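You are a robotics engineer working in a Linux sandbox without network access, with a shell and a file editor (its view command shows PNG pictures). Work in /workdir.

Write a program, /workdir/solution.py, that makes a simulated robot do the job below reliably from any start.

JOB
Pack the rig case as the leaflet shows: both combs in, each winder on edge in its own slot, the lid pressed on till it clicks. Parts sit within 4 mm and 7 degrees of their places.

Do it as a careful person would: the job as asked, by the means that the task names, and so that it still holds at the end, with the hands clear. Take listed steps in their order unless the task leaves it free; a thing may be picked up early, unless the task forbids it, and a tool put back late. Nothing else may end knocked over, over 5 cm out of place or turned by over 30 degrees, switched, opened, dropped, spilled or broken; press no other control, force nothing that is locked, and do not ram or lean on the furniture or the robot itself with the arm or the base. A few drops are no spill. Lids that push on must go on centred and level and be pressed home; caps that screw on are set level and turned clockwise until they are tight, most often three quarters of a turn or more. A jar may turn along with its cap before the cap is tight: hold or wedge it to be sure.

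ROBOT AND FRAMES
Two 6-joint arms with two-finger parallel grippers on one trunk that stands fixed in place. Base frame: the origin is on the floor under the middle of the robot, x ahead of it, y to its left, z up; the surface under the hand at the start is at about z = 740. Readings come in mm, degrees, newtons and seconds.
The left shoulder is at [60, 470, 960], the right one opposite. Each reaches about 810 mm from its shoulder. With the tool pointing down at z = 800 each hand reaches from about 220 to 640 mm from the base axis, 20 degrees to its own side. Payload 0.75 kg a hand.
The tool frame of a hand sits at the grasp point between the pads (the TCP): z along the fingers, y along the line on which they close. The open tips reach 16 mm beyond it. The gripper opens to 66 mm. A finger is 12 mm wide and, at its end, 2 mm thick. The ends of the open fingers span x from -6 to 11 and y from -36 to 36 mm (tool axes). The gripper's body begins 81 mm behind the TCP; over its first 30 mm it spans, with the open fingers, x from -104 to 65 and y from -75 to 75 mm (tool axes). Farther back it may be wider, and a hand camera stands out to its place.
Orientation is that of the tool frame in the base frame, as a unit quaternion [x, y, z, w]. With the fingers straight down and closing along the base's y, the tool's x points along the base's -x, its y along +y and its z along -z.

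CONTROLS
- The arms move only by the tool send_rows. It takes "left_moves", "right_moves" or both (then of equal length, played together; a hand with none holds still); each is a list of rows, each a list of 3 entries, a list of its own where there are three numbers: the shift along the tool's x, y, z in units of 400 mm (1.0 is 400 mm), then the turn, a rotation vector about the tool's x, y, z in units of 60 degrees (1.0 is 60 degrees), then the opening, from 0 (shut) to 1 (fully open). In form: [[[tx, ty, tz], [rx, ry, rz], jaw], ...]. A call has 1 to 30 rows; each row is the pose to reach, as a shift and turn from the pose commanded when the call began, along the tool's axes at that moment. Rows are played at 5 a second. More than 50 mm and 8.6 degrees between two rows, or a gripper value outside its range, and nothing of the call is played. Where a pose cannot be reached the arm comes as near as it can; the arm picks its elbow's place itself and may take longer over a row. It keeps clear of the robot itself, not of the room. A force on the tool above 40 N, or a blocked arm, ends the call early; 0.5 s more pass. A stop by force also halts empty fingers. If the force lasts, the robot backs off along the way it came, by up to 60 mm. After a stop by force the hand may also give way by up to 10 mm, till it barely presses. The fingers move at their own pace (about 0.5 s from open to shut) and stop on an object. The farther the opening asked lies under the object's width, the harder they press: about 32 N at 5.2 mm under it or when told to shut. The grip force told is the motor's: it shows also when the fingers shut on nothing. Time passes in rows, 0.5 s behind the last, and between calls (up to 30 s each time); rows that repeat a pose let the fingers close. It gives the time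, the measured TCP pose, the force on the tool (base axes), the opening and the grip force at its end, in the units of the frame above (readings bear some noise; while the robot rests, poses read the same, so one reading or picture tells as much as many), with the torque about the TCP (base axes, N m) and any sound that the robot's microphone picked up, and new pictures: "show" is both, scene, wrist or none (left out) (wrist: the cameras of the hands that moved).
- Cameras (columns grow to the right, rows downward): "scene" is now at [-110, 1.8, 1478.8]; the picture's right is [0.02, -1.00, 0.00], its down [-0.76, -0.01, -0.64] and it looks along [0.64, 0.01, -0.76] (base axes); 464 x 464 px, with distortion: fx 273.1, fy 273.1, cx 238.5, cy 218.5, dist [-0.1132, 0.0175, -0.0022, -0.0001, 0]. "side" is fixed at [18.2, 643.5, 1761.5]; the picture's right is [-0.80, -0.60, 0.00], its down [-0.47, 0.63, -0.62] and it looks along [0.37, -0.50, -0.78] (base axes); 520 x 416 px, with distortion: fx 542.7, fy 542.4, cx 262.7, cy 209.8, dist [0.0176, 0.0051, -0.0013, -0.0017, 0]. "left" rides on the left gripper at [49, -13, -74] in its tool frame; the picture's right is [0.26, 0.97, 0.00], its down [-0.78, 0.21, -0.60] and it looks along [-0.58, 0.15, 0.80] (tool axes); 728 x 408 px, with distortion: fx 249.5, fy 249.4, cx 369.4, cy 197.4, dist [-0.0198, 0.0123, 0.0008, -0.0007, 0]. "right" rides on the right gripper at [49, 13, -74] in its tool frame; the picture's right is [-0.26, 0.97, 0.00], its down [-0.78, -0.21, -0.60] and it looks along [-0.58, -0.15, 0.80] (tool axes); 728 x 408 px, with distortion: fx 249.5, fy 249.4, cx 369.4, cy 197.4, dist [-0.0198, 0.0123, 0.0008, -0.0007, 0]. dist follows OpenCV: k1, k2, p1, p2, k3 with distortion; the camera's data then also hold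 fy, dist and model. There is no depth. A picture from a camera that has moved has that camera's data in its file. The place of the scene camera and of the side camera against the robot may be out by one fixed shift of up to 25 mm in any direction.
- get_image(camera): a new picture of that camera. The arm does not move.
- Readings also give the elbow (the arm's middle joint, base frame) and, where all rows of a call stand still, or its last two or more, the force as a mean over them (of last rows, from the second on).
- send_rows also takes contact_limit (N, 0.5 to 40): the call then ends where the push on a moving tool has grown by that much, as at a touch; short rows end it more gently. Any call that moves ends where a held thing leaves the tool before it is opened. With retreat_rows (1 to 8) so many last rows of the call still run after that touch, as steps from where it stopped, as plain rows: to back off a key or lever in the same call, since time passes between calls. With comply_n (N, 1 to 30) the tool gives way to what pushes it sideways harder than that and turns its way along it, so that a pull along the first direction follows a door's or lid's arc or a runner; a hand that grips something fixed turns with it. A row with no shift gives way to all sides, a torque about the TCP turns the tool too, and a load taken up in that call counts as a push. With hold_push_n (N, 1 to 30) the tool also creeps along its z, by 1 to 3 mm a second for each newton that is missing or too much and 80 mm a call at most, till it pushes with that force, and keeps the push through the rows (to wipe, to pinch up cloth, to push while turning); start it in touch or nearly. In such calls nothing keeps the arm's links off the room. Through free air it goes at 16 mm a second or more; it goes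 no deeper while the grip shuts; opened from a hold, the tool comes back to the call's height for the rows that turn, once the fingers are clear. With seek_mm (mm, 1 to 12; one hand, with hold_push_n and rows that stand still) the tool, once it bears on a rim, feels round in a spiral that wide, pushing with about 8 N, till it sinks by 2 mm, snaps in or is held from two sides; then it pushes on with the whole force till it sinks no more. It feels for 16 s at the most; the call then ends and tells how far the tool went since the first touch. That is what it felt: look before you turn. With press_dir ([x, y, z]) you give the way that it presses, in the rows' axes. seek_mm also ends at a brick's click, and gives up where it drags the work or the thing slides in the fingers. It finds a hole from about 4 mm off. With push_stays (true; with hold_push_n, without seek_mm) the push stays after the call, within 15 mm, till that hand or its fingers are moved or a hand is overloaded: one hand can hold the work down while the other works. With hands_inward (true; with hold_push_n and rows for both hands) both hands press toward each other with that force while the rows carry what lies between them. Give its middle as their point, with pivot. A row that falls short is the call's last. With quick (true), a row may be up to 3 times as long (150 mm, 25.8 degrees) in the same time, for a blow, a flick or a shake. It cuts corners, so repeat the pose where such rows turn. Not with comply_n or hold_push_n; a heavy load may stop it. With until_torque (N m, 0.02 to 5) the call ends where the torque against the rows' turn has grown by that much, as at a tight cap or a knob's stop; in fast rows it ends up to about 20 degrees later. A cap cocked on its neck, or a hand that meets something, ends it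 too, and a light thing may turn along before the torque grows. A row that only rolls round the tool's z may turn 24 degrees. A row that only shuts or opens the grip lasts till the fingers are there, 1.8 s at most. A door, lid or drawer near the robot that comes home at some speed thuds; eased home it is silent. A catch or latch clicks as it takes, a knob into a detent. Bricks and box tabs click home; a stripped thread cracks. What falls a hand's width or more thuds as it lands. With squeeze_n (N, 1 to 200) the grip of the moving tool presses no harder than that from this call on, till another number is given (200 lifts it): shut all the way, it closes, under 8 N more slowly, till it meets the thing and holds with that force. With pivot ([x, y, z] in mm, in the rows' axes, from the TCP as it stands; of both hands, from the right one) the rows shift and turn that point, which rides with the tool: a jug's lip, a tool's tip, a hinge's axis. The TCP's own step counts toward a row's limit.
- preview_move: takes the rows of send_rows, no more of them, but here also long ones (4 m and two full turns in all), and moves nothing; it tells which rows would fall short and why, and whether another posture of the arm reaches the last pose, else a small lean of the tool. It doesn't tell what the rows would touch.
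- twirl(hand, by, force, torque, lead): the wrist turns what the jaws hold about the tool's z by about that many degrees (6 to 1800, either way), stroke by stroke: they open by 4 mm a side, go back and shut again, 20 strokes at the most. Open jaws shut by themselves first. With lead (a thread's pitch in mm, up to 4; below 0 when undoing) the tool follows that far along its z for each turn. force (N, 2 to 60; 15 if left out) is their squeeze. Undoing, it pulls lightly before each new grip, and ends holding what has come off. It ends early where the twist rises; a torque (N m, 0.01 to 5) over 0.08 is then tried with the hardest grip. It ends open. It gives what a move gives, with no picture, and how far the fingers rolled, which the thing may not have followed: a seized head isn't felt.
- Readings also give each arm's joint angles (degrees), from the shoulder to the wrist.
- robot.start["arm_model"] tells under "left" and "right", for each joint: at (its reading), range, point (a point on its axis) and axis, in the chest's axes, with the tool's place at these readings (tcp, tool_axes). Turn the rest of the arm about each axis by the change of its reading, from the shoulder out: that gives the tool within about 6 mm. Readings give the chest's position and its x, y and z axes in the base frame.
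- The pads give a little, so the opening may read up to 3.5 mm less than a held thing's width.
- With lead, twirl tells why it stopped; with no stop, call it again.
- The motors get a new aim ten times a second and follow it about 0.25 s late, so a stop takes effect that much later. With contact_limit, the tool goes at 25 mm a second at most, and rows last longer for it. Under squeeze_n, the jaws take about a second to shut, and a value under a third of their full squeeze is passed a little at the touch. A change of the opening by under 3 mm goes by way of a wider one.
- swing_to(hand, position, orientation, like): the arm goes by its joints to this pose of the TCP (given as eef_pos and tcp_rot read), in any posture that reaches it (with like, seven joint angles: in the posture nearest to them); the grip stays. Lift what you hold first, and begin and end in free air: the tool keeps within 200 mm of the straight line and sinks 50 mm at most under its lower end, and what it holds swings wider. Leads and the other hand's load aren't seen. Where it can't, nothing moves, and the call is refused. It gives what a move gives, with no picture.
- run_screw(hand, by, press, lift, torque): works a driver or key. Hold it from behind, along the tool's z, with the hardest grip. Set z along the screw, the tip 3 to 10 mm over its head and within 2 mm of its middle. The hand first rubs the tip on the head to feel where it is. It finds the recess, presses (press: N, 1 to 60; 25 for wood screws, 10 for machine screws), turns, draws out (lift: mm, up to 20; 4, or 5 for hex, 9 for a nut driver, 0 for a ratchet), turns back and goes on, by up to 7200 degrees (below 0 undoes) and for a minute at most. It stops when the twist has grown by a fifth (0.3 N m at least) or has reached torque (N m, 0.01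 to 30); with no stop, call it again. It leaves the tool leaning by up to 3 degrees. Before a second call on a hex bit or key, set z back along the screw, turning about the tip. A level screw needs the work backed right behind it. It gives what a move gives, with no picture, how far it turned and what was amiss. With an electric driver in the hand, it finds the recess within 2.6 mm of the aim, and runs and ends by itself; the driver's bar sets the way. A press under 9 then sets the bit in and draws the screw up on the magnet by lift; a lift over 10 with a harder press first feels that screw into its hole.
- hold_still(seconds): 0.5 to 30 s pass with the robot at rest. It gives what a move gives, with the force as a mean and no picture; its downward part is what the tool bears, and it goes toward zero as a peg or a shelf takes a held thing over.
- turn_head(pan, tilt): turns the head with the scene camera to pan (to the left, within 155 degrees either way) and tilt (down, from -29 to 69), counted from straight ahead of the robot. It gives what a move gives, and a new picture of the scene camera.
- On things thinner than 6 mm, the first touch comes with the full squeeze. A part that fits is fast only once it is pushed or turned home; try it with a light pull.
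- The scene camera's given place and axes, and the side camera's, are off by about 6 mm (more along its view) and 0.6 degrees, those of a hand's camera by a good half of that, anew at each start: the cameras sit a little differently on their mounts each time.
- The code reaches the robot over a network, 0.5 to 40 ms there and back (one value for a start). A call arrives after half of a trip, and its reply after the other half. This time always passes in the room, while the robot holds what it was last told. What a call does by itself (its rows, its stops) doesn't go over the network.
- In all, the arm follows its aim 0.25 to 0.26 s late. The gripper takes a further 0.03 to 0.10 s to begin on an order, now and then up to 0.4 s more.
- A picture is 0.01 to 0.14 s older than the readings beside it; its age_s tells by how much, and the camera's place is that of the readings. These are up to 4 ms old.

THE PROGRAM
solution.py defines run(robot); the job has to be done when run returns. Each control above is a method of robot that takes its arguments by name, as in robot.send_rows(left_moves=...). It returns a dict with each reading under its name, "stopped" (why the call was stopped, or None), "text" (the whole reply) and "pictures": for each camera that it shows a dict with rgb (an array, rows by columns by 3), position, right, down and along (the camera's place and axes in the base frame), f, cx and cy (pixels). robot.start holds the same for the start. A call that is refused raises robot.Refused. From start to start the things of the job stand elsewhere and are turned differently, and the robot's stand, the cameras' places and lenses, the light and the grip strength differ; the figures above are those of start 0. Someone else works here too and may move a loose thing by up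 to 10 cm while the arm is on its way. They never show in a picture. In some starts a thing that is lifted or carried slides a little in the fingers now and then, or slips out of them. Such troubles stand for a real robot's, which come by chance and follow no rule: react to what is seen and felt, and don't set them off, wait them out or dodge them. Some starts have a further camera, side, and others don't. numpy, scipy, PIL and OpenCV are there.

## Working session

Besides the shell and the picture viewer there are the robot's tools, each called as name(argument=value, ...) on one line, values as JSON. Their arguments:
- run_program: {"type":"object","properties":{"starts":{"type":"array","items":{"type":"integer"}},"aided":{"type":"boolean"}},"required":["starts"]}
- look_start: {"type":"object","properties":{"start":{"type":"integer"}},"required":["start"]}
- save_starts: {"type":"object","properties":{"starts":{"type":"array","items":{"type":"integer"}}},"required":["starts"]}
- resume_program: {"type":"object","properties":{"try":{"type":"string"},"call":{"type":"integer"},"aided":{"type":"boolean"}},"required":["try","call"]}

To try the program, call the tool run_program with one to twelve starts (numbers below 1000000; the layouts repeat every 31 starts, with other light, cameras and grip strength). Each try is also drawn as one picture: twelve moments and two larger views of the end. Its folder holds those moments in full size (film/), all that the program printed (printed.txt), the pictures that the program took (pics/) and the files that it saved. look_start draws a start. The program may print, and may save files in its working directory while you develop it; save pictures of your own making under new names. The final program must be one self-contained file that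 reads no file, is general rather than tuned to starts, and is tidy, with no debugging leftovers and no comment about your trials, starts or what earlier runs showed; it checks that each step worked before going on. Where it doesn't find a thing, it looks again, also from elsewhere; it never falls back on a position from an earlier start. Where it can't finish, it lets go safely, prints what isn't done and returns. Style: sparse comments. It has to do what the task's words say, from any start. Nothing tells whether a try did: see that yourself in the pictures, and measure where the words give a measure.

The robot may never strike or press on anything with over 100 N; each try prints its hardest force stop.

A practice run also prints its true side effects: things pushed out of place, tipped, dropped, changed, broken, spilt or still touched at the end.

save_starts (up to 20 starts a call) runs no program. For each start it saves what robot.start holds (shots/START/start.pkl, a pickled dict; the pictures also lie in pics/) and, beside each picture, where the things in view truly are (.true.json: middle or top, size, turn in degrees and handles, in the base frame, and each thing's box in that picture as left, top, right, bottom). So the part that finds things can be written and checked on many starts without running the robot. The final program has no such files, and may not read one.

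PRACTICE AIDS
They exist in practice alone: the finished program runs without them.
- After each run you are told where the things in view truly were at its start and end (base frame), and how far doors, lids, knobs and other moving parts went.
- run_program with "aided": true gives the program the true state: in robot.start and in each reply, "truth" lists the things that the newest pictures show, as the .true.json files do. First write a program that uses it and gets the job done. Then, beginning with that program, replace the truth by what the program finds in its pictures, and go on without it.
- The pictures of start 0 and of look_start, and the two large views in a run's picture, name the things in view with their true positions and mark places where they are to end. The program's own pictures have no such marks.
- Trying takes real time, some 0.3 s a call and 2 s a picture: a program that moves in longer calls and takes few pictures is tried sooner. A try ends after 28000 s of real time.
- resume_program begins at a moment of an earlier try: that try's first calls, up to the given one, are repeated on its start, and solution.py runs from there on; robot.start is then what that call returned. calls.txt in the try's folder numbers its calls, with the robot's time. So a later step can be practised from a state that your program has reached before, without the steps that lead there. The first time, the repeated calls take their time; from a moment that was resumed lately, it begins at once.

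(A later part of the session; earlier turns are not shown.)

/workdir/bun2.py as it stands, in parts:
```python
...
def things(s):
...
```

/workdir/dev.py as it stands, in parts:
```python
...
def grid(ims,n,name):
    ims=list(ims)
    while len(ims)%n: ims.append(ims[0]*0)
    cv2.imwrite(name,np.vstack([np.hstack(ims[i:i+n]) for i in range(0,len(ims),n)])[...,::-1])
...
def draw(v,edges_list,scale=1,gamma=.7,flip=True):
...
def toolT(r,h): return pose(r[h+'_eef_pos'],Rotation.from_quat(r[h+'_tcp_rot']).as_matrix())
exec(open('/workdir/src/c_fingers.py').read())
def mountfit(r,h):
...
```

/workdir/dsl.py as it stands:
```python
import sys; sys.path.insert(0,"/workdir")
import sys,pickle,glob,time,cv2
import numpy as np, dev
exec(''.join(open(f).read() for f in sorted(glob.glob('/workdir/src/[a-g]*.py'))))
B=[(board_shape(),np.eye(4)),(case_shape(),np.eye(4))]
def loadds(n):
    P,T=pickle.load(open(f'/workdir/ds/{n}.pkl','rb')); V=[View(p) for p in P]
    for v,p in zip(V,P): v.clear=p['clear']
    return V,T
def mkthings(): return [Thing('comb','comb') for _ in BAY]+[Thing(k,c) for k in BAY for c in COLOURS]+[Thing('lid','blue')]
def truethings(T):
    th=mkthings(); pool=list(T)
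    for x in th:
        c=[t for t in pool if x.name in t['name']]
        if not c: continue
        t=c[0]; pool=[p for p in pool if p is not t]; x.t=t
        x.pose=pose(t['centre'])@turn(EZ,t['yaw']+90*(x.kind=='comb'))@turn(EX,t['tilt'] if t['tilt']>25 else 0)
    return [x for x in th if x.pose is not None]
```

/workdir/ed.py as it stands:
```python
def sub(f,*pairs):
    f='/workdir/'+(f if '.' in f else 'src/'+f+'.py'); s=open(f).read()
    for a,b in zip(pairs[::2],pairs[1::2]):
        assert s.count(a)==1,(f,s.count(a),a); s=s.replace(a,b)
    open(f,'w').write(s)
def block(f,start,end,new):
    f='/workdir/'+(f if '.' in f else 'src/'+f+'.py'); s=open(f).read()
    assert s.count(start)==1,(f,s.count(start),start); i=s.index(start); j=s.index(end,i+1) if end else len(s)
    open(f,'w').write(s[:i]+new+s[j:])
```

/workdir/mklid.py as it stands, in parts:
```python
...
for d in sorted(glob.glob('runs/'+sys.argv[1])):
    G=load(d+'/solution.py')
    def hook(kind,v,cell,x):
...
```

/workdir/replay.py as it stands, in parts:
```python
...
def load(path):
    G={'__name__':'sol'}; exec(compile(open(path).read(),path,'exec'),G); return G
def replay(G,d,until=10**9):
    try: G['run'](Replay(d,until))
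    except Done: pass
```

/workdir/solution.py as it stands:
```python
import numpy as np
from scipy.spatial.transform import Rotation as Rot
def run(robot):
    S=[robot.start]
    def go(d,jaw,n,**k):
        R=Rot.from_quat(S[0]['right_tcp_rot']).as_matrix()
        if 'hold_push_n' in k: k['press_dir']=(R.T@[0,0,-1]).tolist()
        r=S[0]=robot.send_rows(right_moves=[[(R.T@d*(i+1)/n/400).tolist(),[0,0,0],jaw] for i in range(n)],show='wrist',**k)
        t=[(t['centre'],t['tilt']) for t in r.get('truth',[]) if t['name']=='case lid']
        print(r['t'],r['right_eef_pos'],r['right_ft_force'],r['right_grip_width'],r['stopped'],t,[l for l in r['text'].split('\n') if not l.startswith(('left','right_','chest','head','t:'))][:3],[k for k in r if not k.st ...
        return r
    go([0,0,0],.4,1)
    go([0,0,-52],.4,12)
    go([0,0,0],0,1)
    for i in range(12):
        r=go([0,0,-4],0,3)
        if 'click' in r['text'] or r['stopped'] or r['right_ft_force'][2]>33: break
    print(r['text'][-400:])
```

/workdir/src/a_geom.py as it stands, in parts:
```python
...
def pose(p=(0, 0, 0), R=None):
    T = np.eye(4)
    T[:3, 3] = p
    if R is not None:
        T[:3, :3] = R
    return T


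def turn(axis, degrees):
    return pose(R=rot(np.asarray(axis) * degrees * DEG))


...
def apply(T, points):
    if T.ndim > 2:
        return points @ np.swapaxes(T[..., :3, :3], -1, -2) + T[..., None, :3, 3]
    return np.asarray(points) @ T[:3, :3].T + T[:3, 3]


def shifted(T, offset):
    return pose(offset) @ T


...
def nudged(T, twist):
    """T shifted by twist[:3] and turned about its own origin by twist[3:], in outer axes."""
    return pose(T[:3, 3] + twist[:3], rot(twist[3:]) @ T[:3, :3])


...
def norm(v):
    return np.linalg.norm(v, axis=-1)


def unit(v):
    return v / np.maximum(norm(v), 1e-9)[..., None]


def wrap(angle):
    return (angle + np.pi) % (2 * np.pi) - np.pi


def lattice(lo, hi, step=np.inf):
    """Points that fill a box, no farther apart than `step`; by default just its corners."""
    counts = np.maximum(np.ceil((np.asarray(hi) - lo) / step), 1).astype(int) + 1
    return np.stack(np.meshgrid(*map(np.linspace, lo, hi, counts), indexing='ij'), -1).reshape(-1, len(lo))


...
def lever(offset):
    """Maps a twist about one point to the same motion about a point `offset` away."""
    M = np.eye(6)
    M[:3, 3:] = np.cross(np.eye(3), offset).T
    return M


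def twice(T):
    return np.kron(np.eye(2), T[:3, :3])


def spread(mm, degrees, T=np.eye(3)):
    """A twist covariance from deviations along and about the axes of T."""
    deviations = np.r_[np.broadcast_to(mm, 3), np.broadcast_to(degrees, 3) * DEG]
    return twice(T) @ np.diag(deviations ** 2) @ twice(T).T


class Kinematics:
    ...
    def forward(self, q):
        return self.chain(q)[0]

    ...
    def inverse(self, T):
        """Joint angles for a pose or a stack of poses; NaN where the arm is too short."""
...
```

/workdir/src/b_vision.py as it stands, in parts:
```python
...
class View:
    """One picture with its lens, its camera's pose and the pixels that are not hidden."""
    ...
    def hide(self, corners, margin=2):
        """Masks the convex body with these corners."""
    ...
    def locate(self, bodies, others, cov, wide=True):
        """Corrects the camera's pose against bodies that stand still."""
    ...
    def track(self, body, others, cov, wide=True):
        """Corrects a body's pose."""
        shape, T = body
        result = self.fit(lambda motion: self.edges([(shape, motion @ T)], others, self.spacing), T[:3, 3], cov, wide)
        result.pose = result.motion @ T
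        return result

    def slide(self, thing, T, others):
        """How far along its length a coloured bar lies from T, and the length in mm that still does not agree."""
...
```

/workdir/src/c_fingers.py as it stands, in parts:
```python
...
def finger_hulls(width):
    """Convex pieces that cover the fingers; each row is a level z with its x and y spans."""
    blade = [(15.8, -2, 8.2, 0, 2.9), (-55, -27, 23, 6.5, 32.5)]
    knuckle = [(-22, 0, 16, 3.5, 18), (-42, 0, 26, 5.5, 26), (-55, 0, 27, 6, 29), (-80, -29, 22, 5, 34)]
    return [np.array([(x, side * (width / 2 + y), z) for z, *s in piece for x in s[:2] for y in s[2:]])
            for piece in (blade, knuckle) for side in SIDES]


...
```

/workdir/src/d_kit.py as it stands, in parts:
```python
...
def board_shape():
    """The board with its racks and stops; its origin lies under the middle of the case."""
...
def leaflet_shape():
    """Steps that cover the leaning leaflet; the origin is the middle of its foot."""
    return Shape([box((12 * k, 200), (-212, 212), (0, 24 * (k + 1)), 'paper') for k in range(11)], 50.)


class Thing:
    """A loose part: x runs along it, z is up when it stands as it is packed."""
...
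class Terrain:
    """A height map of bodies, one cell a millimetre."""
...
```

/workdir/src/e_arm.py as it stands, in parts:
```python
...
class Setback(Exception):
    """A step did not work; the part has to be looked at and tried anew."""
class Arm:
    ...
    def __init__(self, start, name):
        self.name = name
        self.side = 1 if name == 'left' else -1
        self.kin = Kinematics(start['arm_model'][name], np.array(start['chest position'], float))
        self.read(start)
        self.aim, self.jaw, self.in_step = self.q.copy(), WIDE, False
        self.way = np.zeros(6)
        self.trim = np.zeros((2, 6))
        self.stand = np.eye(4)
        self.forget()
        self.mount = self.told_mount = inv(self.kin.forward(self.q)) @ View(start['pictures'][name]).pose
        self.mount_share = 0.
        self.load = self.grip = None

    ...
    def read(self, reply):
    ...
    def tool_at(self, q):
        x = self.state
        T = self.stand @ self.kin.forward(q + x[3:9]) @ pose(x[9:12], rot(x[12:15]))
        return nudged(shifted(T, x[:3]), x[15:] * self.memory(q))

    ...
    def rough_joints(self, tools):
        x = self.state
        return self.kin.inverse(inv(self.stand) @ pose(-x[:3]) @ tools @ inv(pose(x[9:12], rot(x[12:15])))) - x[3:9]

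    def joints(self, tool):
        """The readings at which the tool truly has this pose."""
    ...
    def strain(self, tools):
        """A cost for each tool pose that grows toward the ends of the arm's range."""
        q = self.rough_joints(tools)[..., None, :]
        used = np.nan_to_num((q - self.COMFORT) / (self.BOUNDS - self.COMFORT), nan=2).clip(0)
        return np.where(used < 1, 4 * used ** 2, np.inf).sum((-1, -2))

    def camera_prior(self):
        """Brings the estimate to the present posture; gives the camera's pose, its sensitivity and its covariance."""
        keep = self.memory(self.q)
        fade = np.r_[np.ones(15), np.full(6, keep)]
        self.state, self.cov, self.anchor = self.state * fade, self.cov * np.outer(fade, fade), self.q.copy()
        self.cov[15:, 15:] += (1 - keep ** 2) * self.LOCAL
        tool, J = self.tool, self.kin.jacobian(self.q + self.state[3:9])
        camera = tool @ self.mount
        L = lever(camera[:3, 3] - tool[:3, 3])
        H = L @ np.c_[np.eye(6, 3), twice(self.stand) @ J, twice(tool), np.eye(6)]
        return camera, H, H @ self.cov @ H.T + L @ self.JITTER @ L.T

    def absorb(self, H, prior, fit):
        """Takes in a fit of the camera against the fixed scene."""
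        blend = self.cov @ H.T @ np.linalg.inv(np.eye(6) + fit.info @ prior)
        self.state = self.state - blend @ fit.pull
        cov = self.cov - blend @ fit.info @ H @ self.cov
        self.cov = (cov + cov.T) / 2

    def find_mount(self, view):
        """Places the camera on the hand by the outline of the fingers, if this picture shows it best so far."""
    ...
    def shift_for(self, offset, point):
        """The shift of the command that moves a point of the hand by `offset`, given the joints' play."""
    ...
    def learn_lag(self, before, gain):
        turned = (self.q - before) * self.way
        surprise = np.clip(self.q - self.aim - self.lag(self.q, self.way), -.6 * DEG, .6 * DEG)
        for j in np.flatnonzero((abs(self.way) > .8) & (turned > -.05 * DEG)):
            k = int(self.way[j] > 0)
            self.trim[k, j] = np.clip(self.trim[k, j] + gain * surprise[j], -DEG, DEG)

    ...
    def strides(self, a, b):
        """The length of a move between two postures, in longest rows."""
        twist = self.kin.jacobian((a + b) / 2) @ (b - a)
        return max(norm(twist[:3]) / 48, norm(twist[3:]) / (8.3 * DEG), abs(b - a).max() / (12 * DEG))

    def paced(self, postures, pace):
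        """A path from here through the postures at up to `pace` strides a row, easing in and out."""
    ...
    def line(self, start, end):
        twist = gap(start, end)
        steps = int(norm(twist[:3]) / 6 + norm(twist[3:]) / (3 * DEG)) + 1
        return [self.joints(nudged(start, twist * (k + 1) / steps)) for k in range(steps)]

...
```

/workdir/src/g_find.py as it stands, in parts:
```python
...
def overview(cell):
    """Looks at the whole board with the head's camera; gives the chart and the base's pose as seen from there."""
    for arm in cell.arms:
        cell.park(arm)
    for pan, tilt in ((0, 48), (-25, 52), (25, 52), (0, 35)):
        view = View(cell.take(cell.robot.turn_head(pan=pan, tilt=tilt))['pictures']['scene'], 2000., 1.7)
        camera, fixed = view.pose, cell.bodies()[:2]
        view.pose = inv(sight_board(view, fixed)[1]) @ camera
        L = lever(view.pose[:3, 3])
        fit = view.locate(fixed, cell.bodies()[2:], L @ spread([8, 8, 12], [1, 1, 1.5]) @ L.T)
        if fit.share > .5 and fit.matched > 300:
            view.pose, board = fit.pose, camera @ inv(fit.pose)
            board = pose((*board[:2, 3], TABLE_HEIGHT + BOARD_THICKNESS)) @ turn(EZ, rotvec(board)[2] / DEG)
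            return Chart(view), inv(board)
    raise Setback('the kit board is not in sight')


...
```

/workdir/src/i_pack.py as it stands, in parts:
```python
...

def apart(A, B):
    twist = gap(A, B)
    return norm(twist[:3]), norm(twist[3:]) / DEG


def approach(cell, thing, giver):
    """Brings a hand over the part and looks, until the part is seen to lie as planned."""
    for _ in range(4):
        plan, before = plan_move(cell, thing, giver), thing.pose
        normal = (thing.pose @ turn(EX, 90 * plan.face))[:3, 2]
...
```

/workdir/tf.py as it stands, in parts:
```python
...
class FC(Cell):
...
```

View /workdir/v/a.png

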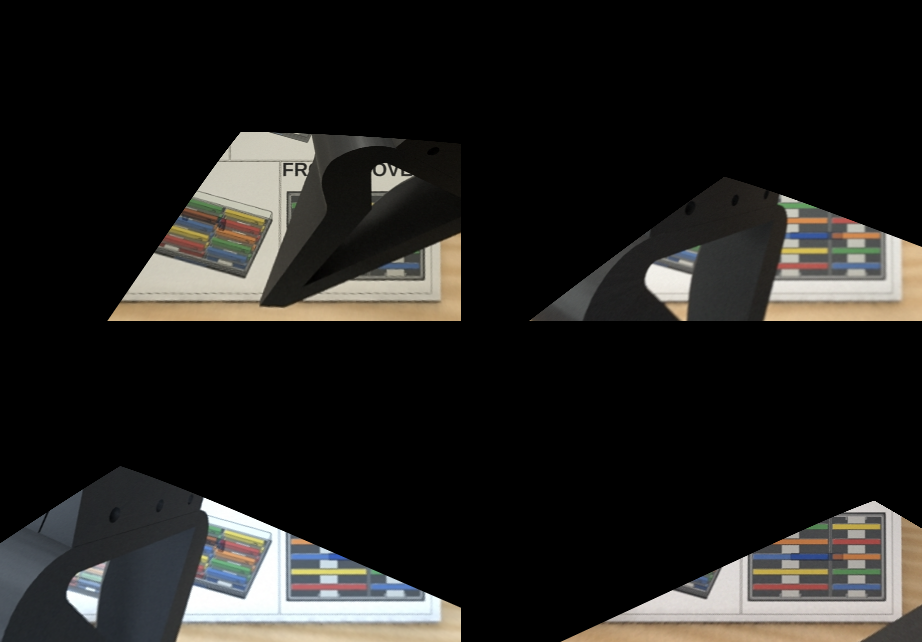

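```bash
cd /workdir && cp -r src src_old && cat > src/f_cell.py <<'E'


# ---------------------------------------------------------------- moving and looking

class Cell:
    """The robot and what it knows of the table, in the frame of the board."""

    PARK = np.array([0, 0, 88, 0, 75, 0]) * DEG

    def __init__(self, robot):
        self.robot = robot
        self.arms = [Arm(robot.start, name) for name in ('left', 'right')]
        self.board, self.case = (board_shape(), np.eye(4)), Thing('case', 'case')
        self.case.pose = np.eye(4)
        self.leaflet = (leaflet_shape(), pose((160, 0, -BOARD_THICKNESS)))
        self.combs = [Thing('comb', 'comb') for _ in BAY]
        self.winders = [Thing(kind, colour) for kind in BAY for colour in COLOURS]
        self.lid = Thing('lid', 'blue')
        self.things = self.combs + self.winders + [self.lid]
        self.parked = set()
        self.clicked = False

    def other(self, arm):
        return self.arms[arm is self.arms[0]]

    def bodies(self, *without):
        return [self.board] + [t.body for t in [self.case] + self.things if t.pose is not None and t not in without]

    def terrain(self, *without):
        return Terrain(self.bodies(*without, *(arm.load for arm in self.arms)) + [self.leaflet])

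    def call(self, control, **arguments):
        try:
            reply = control(**arguments)
        except self.robot.Refused as refusal:
            raise Setback(str(refusal)) from refusal
        self.clicked |= any(sound in str(reply.get('heard')) for sound in ('snap', 'click'))
        for arm in self.arms:
            arm.read(reply)
            if arm.load:
                arm.load.pose = arm.tool @ arm.grip
        return reply

    def conclude(self, arm, reply, aim):
        arm.aim = arm.q.copy() if reply['stopped'] else aim
        arm.in_step &= not reply['stopped']
        for hand in self.arms:
            if hand.load and hand.width < 4:
                hand.load.pose = None
                hand.load = None
                raise Setback('slipped out of the fingers')
        if reply['stopped']:
            raise Setback(reply['stopped'])

    def swing(self, arm, q):
        """Moves by an absolute order, after which the commanded pose is known exactly."""
        T, arm.way = arm.kin.forward(q), np.sign(q - arm.q)
        reply = self.call(self.robot.swing_to, hand=arm.name, position=T[:3, 3].tolist(),
                          orientation=Rotation.from_matrix(T[:3, :3]).as_quat().tolist())
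        arm.in_step = True
        self.conclude(arm, reply, q)

    def play(self, arm, aims, **options):
        for chunk in np.array_split(aims, (len(aims) + 29) // 30):
            reply = self.call(self.robot.send_rows, **{arm.name + '_moves': arm.rows(chunk)}, **options)
            self.conclude(arm, reply, chunk[-1])
        return reply

    def move(self, arm, postures, pace=.8):
        before = arm.q
        self.play(arm, arm.aims(arm.paced(postures, pace)))
        arm.learn_lag(before, .25)

    def glide(self, arm, tool, pace=.25):
        """Moves the tool along a straight line."""
        self.move(arm, arm.line(arm.tool, tool), pace)

    def shift(self, arm, shifts):
        """Shifts the command without turning it; the arm follows such rows more exactly."""
        aim, q, start = arm.aim, arm.q, arm.kin.forward(arm.aim)
        aims = arm.kin.inverse(np.array([shifted(start, offset) for offset in shifts]))
        if not (aims[:, 1] < arm.kin.limits[1, 1]).all():
            raise Setback('out of reach')
        self.play(arm, aims)
        asked, turned = arm.aim - aim, arm.q - q
        arm.way = np.clip(arm.way + (asked - turned) / arm.FRICTION + turned * (asked * turned > 0) / (.1 * DEG), -1, 1)

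    def nudge(self, arm, offset, point):
        rows = int(np.clip(norm(offset) / 2, 2, 10))
        self.shift(arm, np.linspace(0, arm.shift_for(np.asarray(offset), point), rows + 1)[1:])

    def wiggle(self, arm, radius, sink):
        phase = np.arange(1, 21) / 20
        size = radius * np.minimum(phase / .75, (1 - phase) / .25)
        self.shift(arm, np.c_[size * np.cos(21 * phase), size * np.sin(21 * phase), -sink * phase])

    def set_jaw(self, arm, width):
        arm.jaw = float(np.clip(width, 0, WIDE))
        self.play(arm, [arm.aim])

    def withdraw(self, arm, height=45):
        """Draws the open fingers up in their own plane."""
        across = arm.tool[:3, 1]
        self.glide(arm, shifted(arm.tool, height * unit(EZ - across * across[2])), pace=.3)

    def travel(self, arm, goal):
        """Moves by the joints to a posture, on the flattest arc that clears the table's things."""
        if not arm.in_step:
            self.swing(arm, arm.q - np.array([0, 4, 0, 0, 0, 0]) * DEG)
        terrain, outline = self.terrain(), arm.outline()
        share = np.linspace(0, 1, int(np.clip(2 * arm.strides(arm.q, goal), 4, 24)))[:, None]
        arcs = []
        for height in (0, 2, 5, 9, 14, 20):
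            bump = np.sin(np.pi * share).clip(0) ** .7 * height * DEG * np.array([0, -1.5, 1, 0, .3, 0])
            path = arm.q + share * (goal - arm.q) + bump
            depth = terrain.depth(apply(np.array([arm.tool_at(q) for q in path]), outline), 16, 20)
            arcs.append((10 * (depth - np.interp(share[:, 0], (0, 1), depth[[0, -1]])).max() + height, path))
        self.move(arm, min(arcs, key=lambda arc: arc[0])[1][1:])

    def park(self, arm):
        if arm not in self.parked:
            self.travel(arm, np.r_[self.PARK[:5], np.clip(arm.q[5], -2, 2)])
            self.parked.add(arm)

    def transit(self, arm, tool):
        """Brings the tool over the table; the other arm makes way unless it holds something."""
        goal = arm.joints(tool)
        if not self.other(arm).load:
            self.park(self.other(arm))
        self.parked.discard(arm)
        self.travel(arm, goal)

    def inspect(self, target, distance, arms, spent=(), toward=EZ):
        """Looks at a point from as near `toward` as is handy, and from none of the places `spent`."""
        terrain, options = self.terrain(), []
        for arm in arms:
            eyes = arm.leanings(target) @ pose(distance * EZ)
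            tools = eyes @ DOWN @ turn(EY, 16) @ pose(-arm.mount[:3, 3])
            way = np.nan_to_num(abs(arm.rough_joints(tools) - arm.q)).max(1)
            cost = arm.strain(tools) + 16 * (1 - eyes[:, :3, 2] @ toward) + way / 2 + (arm in self.parked)
            cost += terrain.depth(apply(tools, arm.outline()), 16, 30)
            cost += sum(4 * np.exp(-(norm(eyes[:, :3, 3] - place) / 60) ** 2) for place in spent)
            options.append((cost.min(), arm, tools[cost.argmin()]))
        cost, arm, tool = cheapest(options)
        if cost > 40:
            raise Setback('no view of that place')
        arm.jaw = WIDE
        self.transit(arm, tool)
        return self.look(arm)

    def look(self, arm):
        """Takes a picture with the hand's camera and corrects the arm's estimate by it."""
        view = View(self.play(arm, [arm.aim], show='wrist')['pictures'][arm.name])
        if not arm.calibrated:
            arm.find_mount(view)
        view.pose = arm.tool @ arm.mount
        for hand in self.arms:
            hulls = finger_hulls(hand.width) + [lattice(*np.transpose(spans)) for spans in HOUSINGS if hand is not arm]
            for hull in hulls:
                view.hide(apply(hand.tool, hull))
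        fixed, loose = self.bodies()[:2], self.bodies()[2:]
        for doubt in (0, 30):
            view.pose, H, prior = arm.camera_prior(doubt)
            fit = view.locate(fixed, loose, prior, wide=np.trace(prior) > 6)
            view.located = fit.share > .55 and fit.matched > 40
            if view.located:
                arm.absorb(H, prior, fit)
                break
        view.pose = arm.tool @ arm.mount
        if arm.load:
            arm.load.pose = arm.tool @ arm.grip
        return view

    def follow(self, view, thing, cov):
        """Corrects a part's pose by a picture; tells whether the part was there."""
        others = self.bodies(thing)
        fit = view.track(thing.body, others, cov)
        if thing.colour in COLOURS:
            offset, unexplained = view.slide(thing, fit.pose, others)
            if unexplained > 15:
                return False
            if norm(offset) > 3:
                fit = view.track((thing.shape, fit.pose @ pose(offset)), others, cov)
        elif thing.kind == 'comb' and not thing.packed and fit.share < .85:
            beside = [fit.pose @ pose(s * SLOT_PITCH * EX) for s in SIDES]
            fit = max([fit] + [view.track((thing.shape, T), others, cov) for T in beside],
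                      key=lambda rival: rival.share + .05 * (rival is fit))
        found = fit.share > .5 and fit.matched > 20
        if found:
            thing.pose = fit.pose
        return found

    def follow_load(self, arm, view):
        L = lever(arm.load.pose[:3, 3] - apply(arm.tool, PAD))
        for scale in (1, 9):
            if self.follow(view, arm.load, scale * L @ spread([2, .3, 2], [.8, 3, 1], arm.tool) @ L.T):
                arm.grip = inv(arm.tool) @ arm.load.pose
                return
        raise Setback('not seen in the hand')
E
python3 - <<'E'
from ed import *
sub('a_geom','''def wrap(angle):
    return (angle + np.pi) % (2 * np.pi) - np.pi
''','''def apart(A, B):
    """The distance in mm and the angle in degrees between two poses."""
    twist = gap(A, B)
    return norm(twist[:3]), norm(twist[3:]) / DEG


def cheapest(options):
    return min(options, key=lambda option: option[0])
''')
sub('f_cell',"min(arcs, key=lambda arc: arc[0])[1][1:]","cheapest(arcs)[1][1:]")
sub('e_arm',"self.mount_share = 0.\n","self.mount_share, self.calibrated = 0., False\n",
"def camera_prior(self):","def camera_prior(self, doubt):","+= (1 - keep ** 2) * self.LOCAL","+= (1 - keep ** 2 + doubt) * self.LOCAL",
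'''    def camera_prior(self, doubt):''','''    def leanings(self, point):
        """Frames at a point, turned all round and leaning more and more toward this arm."""
        sideways = unit(np.cross(point - apply(self.stand, self.kin.shoulder), EZ))
        return np.array([pose(point) @ turn(sideways, lean) @ turn(EZ, yaw)
                         for lean in range(0, 61, 10) for yaw in range(0, 360, 20)])

    def camera_prior(self, doubt):''')
sub('g_find',"cell.take(cell.robot.turn_head(pan=pan, tilt=tilt))","cell.call(cell.robot.turn_head, pan=pan, tilt=tilt)")
E
cat > mkfol.py <<'E'
import sys,pickle
from replay import *
import numpy as np
out=[]
def pk(v): return dict(rgb=v.rgb.astype(np.uint8),f=v.focal[0],fy=v.focal[1],cx=v.centre[0],cy=v.centre[1],dist=v.dist,position=v.pose[:3,3],right=v.pose[:3,0],down=v.pose[:3,1],along=v.pose[:3,2],clear=v.clear)
for d in sys.argv[1:]:
    G=load(d+'/solution.py'); last=[None]
    def hook(kind,v,cell,x):
        if kind=='look': last[0]=(v,x)
        elif x in cell.things:
            v0,arm=last[0]
            out.append((d[5:],v0.n,pk(v0),cell.things.index(x),[q.pose for q in cell.things],arm.tool,arm.load is x,v.last.matched,v.last.share,[(t['name'],np.array(t['centre'])-G['Rec'].origin) for t in G['Rec'].truth]))
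    G['HOOK']=hook; replay(G,d)
pickle.dump(out,open('ds/follow.pkl','wb'))
E
cat > tfol.py <<'E'
exec(open('/workdir/tf.py').read().split("if __name__")[0])
tr=View.track; FF=[]
def t2(v,*a,**k): FF.append(tr(v,*a,**k)); return FF[-1]
View.track=t2
class A: pass
for d,n,p,i,poses,tool,held,m,sh,truth in pickle.load(open('ds/follow.pkl','rb')):
    v=View(p); v.clear=p['clear']; c=FC()
    for t,P in zip(c.things,poses): t.pose=P
    x=c.things[i]; P=x.pose; FF.clear()
    if x.kind=='lid': continue
    sl=v.slide(x,P,c.bodies(x)) if x.winder else ([0],0)
    if held:
        a=A(); a.tool=tool; a.load=x; x.pose=nudged(P,twice(tool)@np.r_[2,0,-1,0,.04,0])
        try: c.follow_load(a,v); ok=True
        except Setback: ok=False
    else: ok=c.follow(v,x,spread(2,2))
    e=lambda T:min([T[:3,3]-q for nm,q in truth if x.name in nm] or [np.zeros(3)],key=norm).round(1)
    if held or not ok or sl[1]>4 or abs(sl[0][0])>1: print(d[-2:],n,x.name[:9],held,ok,'%d %.2f -> %d %.2f'%(m,sh,FF[-1].matched,FF[-1].share),e(P),e(x.pose),'rot %.1f'%apart(P,x.pose)[1],'slide',sl[0][0],sl[1])
E
export OMP_NUM_THREADS=1; python3 mkfol.py runs/009_start7 runs/009_start30 && python3 tfol.py
```

```text
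t7 33 comb True True 315 0.88 -> 296 0.91 [ 0.1 -0.7 -0.5] [ 0.1 -0.7 -0.5] rot 0.1 slide 0 0
t7 35 comb True True 349 0.89 -> 315 0.90 [-0.5  0.6 -0.3] [-0.5  0.6 -0.3] rot 0.1 slide 0 0
t7 37 comb True True 362 0.92 -> 330 0.94 [-0.2 -0.2  0.3] [-0.1 -0.2  0.3] rot 0.1 slide 0 0
t7 46 comb True True 387 0.96 -> 350 0.97 [-0.1  0.5 -0.5] [-0.1  0.4 -0.5] rot 0.1 slide 0 0
t7 63 comb True True 290 0.91 -> 265 0.92 [ 0.1 -0.7  1.5] [ 0.1 -0.7  1.6] rot 0.2 slide 0 0
t7 65 comb True True 294 0.88 -> 257 0.87 [0.1 0.1 1.1] [0.1 0.1 1.2] rot 0.1 slide 0 0
t7 67 comb True True 311 0.91 -> 270 0.89 [-0.2 -0.6  0.7] [-0.2 -0.6  0.7] rot 0.1 slide 0 0
t7 79 comb True True 332 0.97 -> 294 0.95 [ 0.6 -0.6  1. ] [ 0.6 -0.6  1. ] rot 0.1 slide 0 0
t7 82 comb True True 335 0.98 -> 297 0.96 [-0.4 -0.3  0.9] [-0.4 -0.3  0.9] rot 0.1 slide 0 0
t7 97 long gree True True 187 0.85 -> 110 0.96 [0.2 0.7 0.2] [0.2 1.6 0.6] rot 0.7 slide 0.0 0
t7 99 long gree True True 159 0.80 -> 106 0.95 [ 0.  -0.4  0.5] [ 0.  -1.   0.5] rot 0.1 slide 0.0 0
t7 101 long gree True True 161 0.83 -> 109 0.95 [-0.5 -0.3  0.3] [-0.5 -1.1  0.4] rot 0.4 slide 0.0 0
t7 123 long blue True True 166 0.84 -> 127 0.99 [ 0.1 -0.  -0.3] [0.1 1.5 0.1] rot 1.0 slide 0.0 0
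t7 125 long blue True True 181 0.86 -> 134 0.99 [-0.4 -0.3  0. ] [-0.5 -1.6  0.1] rot 0.5 slide 0.0 0
t7 127 long blue True True 178 0.86 -> 137 0.99 [-0.  -0.3 -0.2] [-0.1 -1.8 -0.2] rot 0.8 slide 0.0 0
t7 148 short red True True 132 0.80 -> 82 0.99 [ 0.7 -0.1  0.2] [ 0.7 -0.1  0.1] rot 0.4 slide -0.5 0
t7 150 short red True True 129 0.83 -> 81 0.94 [-0.7 -0.5  0.6] [-0.7 -0.4  0.5] rot 0.4 slide 0.5 0
t7 152 short red True True 133 0.94 -> 79 0.87 [-0.1 -0.2 -0.1] [-0.1 -0.2 -0.2] rot 0.6 slide 0.5 0
t7 176 short ora True True 113 0.89 -> 88 0.94 [-0.   0.   0.5] [-0.1  0.   0.4] rot 0.5 slide 0.5 0
t7 179 short ora True True 147 0.88 -> 85 0.93 [-0.2  0.4  1.2] [-0.2  0.4  1.1] rot 0.7 slide 0.5 5
t7 181 short ora True True 123 0.95 -> 105 0.92 [-0.9 -0.1  0.3] [-0.9 -0.1  0.2] rot 0.8 slide 0.5 1
30 33 comb True True 270 0.78 -> 248 0.65 [1.  0.  0.3] [ 0.7 -0.   0. ] rot 0.1 slide 0 0
30 36 comb True True 321 0.92 -> 291 0.91 [-0.5 -1.8  0.6] [-0.5 -1.8  0.6] rot 0.3 slide 0 0
30 38 comb True True 338 0.95 -> 312 0.95 [-0.2 -1.7  0.1] [-0.2 -1.7  0.1] rot 0.1 slide 0 0
30 51 comb True True 344 0.97 -> 317 0.97 [ 0.2 -1.8  0.7] [ 0.2 -1.8  0.7] rot 0.1 slide 0 0
30 53 comb True True 342 0.97 -> 313 0.96 [-0.6 -2.   0.7] [-0.6 -2.   0.7] rot 0.1 slide 0 0
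30 56 comb True True 347 0.98 -> 318 0.97 [ 0.1 -1.4  0.1] [ 0.1 -1.3  0.1] rot 0.1 slide 0 0
30 71 comb True True 267 0.78 -> 233 0.60 [-0.2 -0.  -0.5] [-0.2  0.  -0.4] rot 0.1 slide 0 0
30 73 comb True True 326 0.93 -> 299 0.94 [ 0.1 -0.4  0.2] [ 0.1 -0.4  0.3] rot 0.1 slide 0 0
30 76 comb True True 337 0.93 -> 308 0.93 [-0.4  0.1  0.6] [-0.4  0.   0.6] rot 0.0 slide 0 0
30 99 long gree True True 51 0.26 -> 134 0.96 [-2.   0.4 -1.9] [-0.   0.   0.2] rot 1.0 slide 0.0 0
30 99 long gree True True 135 0.80 -> 117 0.94 [ 0.  -1.2  0.5] [-0.1 -0.7  1. ] rot 1.6 slide 0.0 0
30 102 long gree True True 117 0.67 -> 105 0.88 [-0.8  0.8  1. ] [-0.8  0.5  1.2] rot 1.2 slide 0.0 0
30 104 long gree True True 125 0.67 -> 124 0.89 [-0.5  1.  -0.2] [-0.4  0.6  0.5] rot 1.7 slide 0.0 0
30 127 long blue True True 22 0.11 -> 84 0.54 [1.8 0.5 0.5] [ 1.5 -3.   8. ] rot 0.8 slide -0.5 0
30 127 long blue True True 179 0.87 -> 154 0.92 [-0.3  1.   0.6] [-0.3  1.   0.8] rot 0.3 slide -0.5 0
30 129 long blue True True 180 0.65 -> 157 0.89 [-0.   0.2 -0.1] [-0.   0.3  0. ] rot 0.5 slide 0.0 0
30 131 long blue True True 176 0.63 -> 159 0.86 [-0.4  0.5 -0.2] [-0.4  0.6  0. ] rot 0.6 slide 0.0 0
30 153 short red True True 9 0.06 -> 88 0.85 [2.5 0.1 3.5] [1.  0.2 0.6] rot 4.1 slide 0.0 1
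30 153 short red True True 130 0.67 -> 109 0.83 [0.6 0.3 0.4] [0.6 0.3 0.2] rot 0.7 slide 0.0 0
30 155 short red True True 136 0.71 -> 117 0.86 [-0.1 -0.3  0.6] [-0.1 -0.2  0.4] rot 0.9 slide -0.5 0
30 176 short red True True 125 0.95 -> 84 0.97 [-0.4 -0.6 -0.3] [-0.4 -0.6 -0.4] rot 0.2 slide 0.0 0
30 178 short red True True 123 0.96 -> 83 0.97 [-0.6 -0.9 -0.2] [-0.6 -0.8 -0.3] rot 0.3 slide 0.0 0
30 180 short red True True 123 0.93 -> 84 0.99 [-0.2 -0.1 -0.2] [-0.2 -0.2 -0.3] rot 0.4 slide 0.0 1
30 204 short ora True True 49 0.23 -> 107 0.86 [-2.7 -0.4 -1.7] [-0.3  0.4 -0.4] rot 1.4 slide -0.5 0
30 204 short ora True True 124 0.57 -> 99 0.67 [-1.  -0.8  3.7] [-0.8  0.4 -0. ] rot 5.7 slide 0.0 5
30 207 short ora True True 115 0.56 -> 107 0.70 [0.3 1.5 3.9] [0.1 1.1 2.7] rot 2.8 slide 0.0 5
30 226 short ora True True 125 0.93 -> 77 0.96 [-0.7  0.2  0.3] [-0.7  0.1  0.3] rot 0.9 slide 0.0 1
30 228 short ora True True 125 0.93 -> 77 0.95 [-0.5 -0.3  0. ] [-0.5 -0.3  0.1] rot 0.8 slide 0.0 1
30 230 short ora True True 120 0.89 -> 75 0.95 [-1.5 -0.6  0.1] [-1.5 -0.7  0.1] rot 1.0 slide 0.0 1
30 233 short ora True True 124 0.92 -> 74 0.94 [-1.5  0.   0.2] [-1.4 -0.1  0.3] rot 1.3 slide 0.0 0
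30 238 short ora True True 125 0.93 -> 74 0.95 [-0.9 -0.8 -0. ] [-0.8 -0.9  0.1] rot 1.3 slide 0.0 0
30 240 short ora True True 125 0.95 -> 78 0.97 [-1.3  0.2  0.5] [-1.3  0.1  0.7] rot 1.7 slide 0.0 0
30 242 short ora True True 120 0.92 -> 78 0.96 [-1.1 -0.4  0.4] [-1.1 -0.5  0.4] rot 1.1 slide 0.0 0
30 244 short ora True True 119 0.91 -> 79 0.94 [-1.1 -0.6 -0.1] [-1.1 -0.7  0. ] rot 1.4 slide -0.5 0
```

```bash
cd /workdir && cat > tfol2.py <<'E'
exec(open('/workdir/tf.py').read().split("if __name")[0])
ims={}
for d,n,p,i,poses,tool,held,m,sh,truth in pickle.load(open('ds/follow.pkl','rb')):
    if d[-2:]+':%d'%n not in sys.argv[1:]: continue
    v=View(p); v.clear=p['clear']; c=FC()
    for t,P in zip(c.things,poses): t.pose=P
    x=c.things[i]; f=v.track(x.body,c.bodies(x),spread(1,1)); e=f.edges
    ims[d,n]=dev.draw(v,[(e.points[f.good],(0,255,0)),(e.points[~f.good],(255,0,0))],2,.7)[:,480:1000]
dev.grid(ims.values(),len(ims),'v/a.png')
E
OMP_NUM_THREADS=1 python3 tfol2.py t7:125 30:127 30:207
```

```text
(no output)
```

View /workdir/v/a.png

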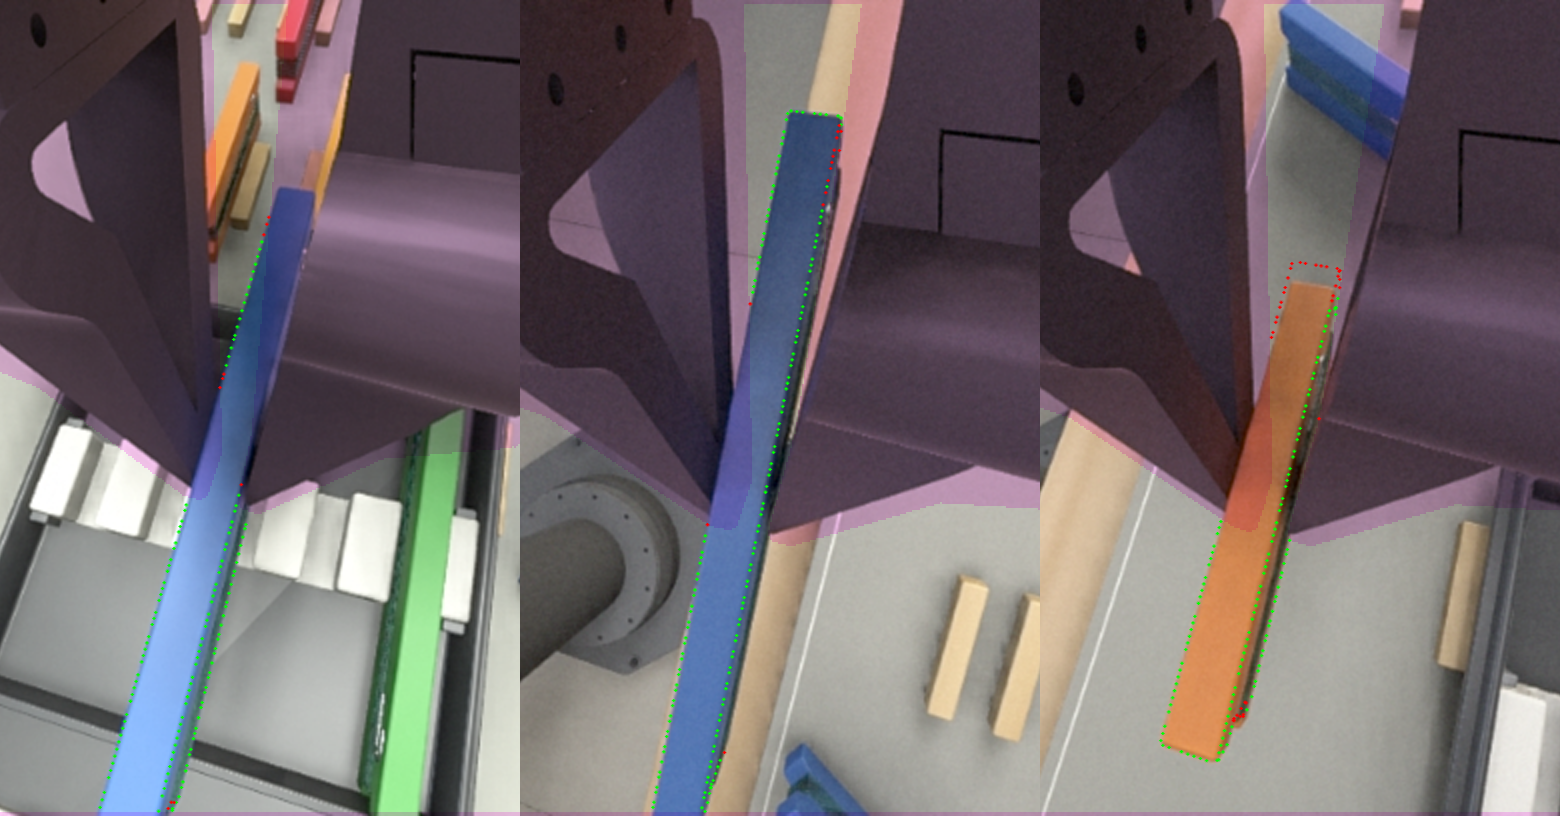

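```bash
cd /workdir && python3 - <<'E'
from ed import *
sub('c_fingers',"(-55, -27, 23, 6.5, 32.5)","(-55, -27, 23, 6.8, 32.5)","(-22, 0, 16, 3.5, 18), (-42, 0, 26, 5.5, 26), (-55, 0, 27, 6, 29), (-80, -29, 22, 5, 34)","(-22, 0, 16, 4, 18), (-42, 0, 26, 6, 26), (-55, 0, 27, 7.5, 29), (-80, -29, 22, 8.6, 34)")
E
OMP_NUM_THREADS=1 python3 tfol2.py t7:125 t7:150 t7:37;  OMP_NUM_THREADS=1 python3 tfol.py | grep "^t7.*\(long\|short\)"
```

```text
t7 97 long gree True True 187 0.85 -> 110 0.96 [0.2 0.7 0.2] [0.2 1.6 0.6] rot 0.7 slide 0.0 0
t7 99 long gree True True 159 0.80 -> 106 0.95 [ 0.  -0.4  0.5] [ 0.  -1.   0.5] rot 0.1 slide 0.0 0
t7 101 long gree True True 161 0.83 -> 109 0.95 [-0.5 -0.3  0.3] [-0.5 -1.1  0.4] rot 0.4 slide 0.0 0
t7 123 long blue True True 166 0.84 -> 127 0.99 [ 0.1 -0.  -0.3] [0.1 1.5 0.1] rot 1.0 slide 0.0 0
t7 125 long blue True True 181 0.86 -> 134 0.99 [-0.4 -0.3  0. ] [-0.5 -1.6  0.1] rot 0.5 slide 0.0 0
t7 127 long blue True True 178 0.86 -> 137 0.99 [-0.  -0.3 -0.2] [-0.1 -1.8 -0.2] rot 0.8 slide 0.0 0
t7 148 short red True True 132 0.80 -> 82 0.99 [ 0.7 -0.1  0.2] [ 0.7 -0.1  0.1] rot 0.4 slide -0.5 0
t7 150 short red True True 129 0.83 -> 81 0.94 [-0.7 -0.5  0.6] [-0.7 -0.4  0.5] rot 0.4 slide 0.5 0
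t7 152 short red True True 133 0.94 -> 79 0.87 [-0.1 -0.2 -0.1] [-0.1 -0.2 -0.2] rot 0.6 slide 0.5 0
t7 176 short ora True True 113 0.89 -> 88 0.94 [-0.   0.   0.5] [-0.1  0.   0.4] rot 0.5 slide 0.5 0
t7 179 short ora True True 147 0.88 -> 85 0.93 [-0.2  0.4  1.2] [-0.2  0.4  1.1] rot 0.7 slide 0.5 5
t7 181 short ora True True 123 0.95 -> 105 0.92 [-0.9 -0.1  0.3] [-0.9 -0.1  0.2] rot 0.8 slide 0.5 1
```

View /workdir/v/a.png

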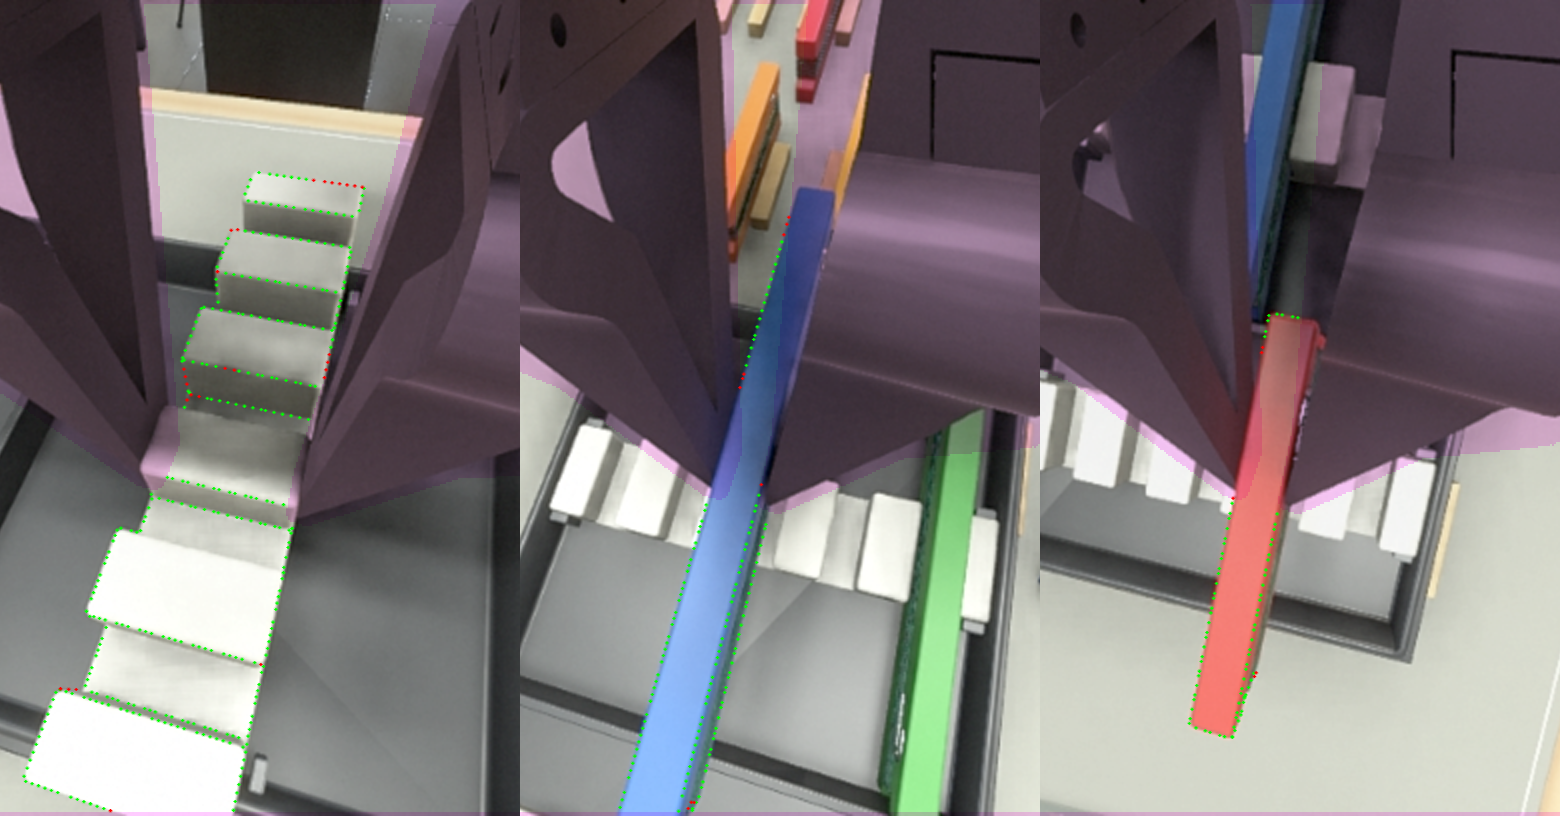

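```bash
cd /workdir && for f in tfol.py tfol2.py; do sed -i "s/v=View(p); v.clear=p\['clear'\]; c=FC()/v=View(p); c=FC(); [v.hide(apply(tool,h)) for h in finger_hulls(29 if i<2 else 8.8)]; v.clear=v.clear if held else p['clear']/" $f; done; OMP_NUM_THREADS=1 python3 tfol2.py t7:125 t7:150;  OMP_NUM_THREADS=1 python3 tfol.py | grep "^t7.*\(long\|short\)"; python3 -c "
import cv2; a=cv2.imread('v/a.png'); cv2.imwrite('v/a.png',a[:560])"
```

```text
t7 97 long gree True True 187 0.85 -> 142 0.99 [0.2 0.7 0.2] [0.2 1.1 0.9] rot 0.3 slide 0.0 0
t7 99 long gree True True 159 0.80 -> 125 0.96 [ 0.  -0.4  0.5] [ 0.  -0.7  0.8] rot 0.2 slide 0.0 0
t7 101 long gree True True 161 0.83 -> 117 0.96 [-0.5 -0.3  0.3] [-0.4 -0.6  0.7] rot 0.1 slide 0.0 0
t7 123 long blue True True 166 0.84 -> 135 0.99 [ 0.1 -0.  -0.3] [0.1 0.5 0.3] rot 0.3 slide 0.0 0
t7 125 long blue True True 181 0.86 -> 144 0.97 [-0.4 -0.3  0. ] [-0.4 -0.9  0.4] rot 0.2 slide 0.0 0
t7 127 long blue True True 178 0.86 -> 142 0.97 [-0.  -0.3 -0.2] [ 0.  -0.9  0.2] rot 0.1 slide 0.0 0
t7 148 short red True True 132 0.80 -> 85 0.97 [ 0.7 -0.1  0.2] [ 0.7 -0.1  0.1] rot 0.3 slide -0.5 0
t7 150 short red True True 129 0.83 -> 84 0.95 [-0.7 -0.5  0.6] [-0.7 -0.5  0.5] rot 0.4 slide 0.5 0
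t7 152 short red True True 133 0.94 -> 83 0.89 [-0.1 -0.2 -0.1] [-0.1 -0.2 -0.2] rot 0.5 slide 0.5 0
t7 176 short ora True True 113 0.89 -> 104 0.90 [-0.   0.   0.5] [-0.2 -0.1  0.6] rot 0.8 slide 1.0 0
t7 179 short ora True True 147 0.88 -> 105 0.90 [-0.2  0.4  1.2] [-0.2  0.4  1. ] rot 0.8 slide 0.5 5
t7 181 short ora True True 123 0.95 -> 104 0.91 [-0.9 -0.1  0.3] [-0.9 -0.1  0.2] rot 0.7 slide 0.5 1
```

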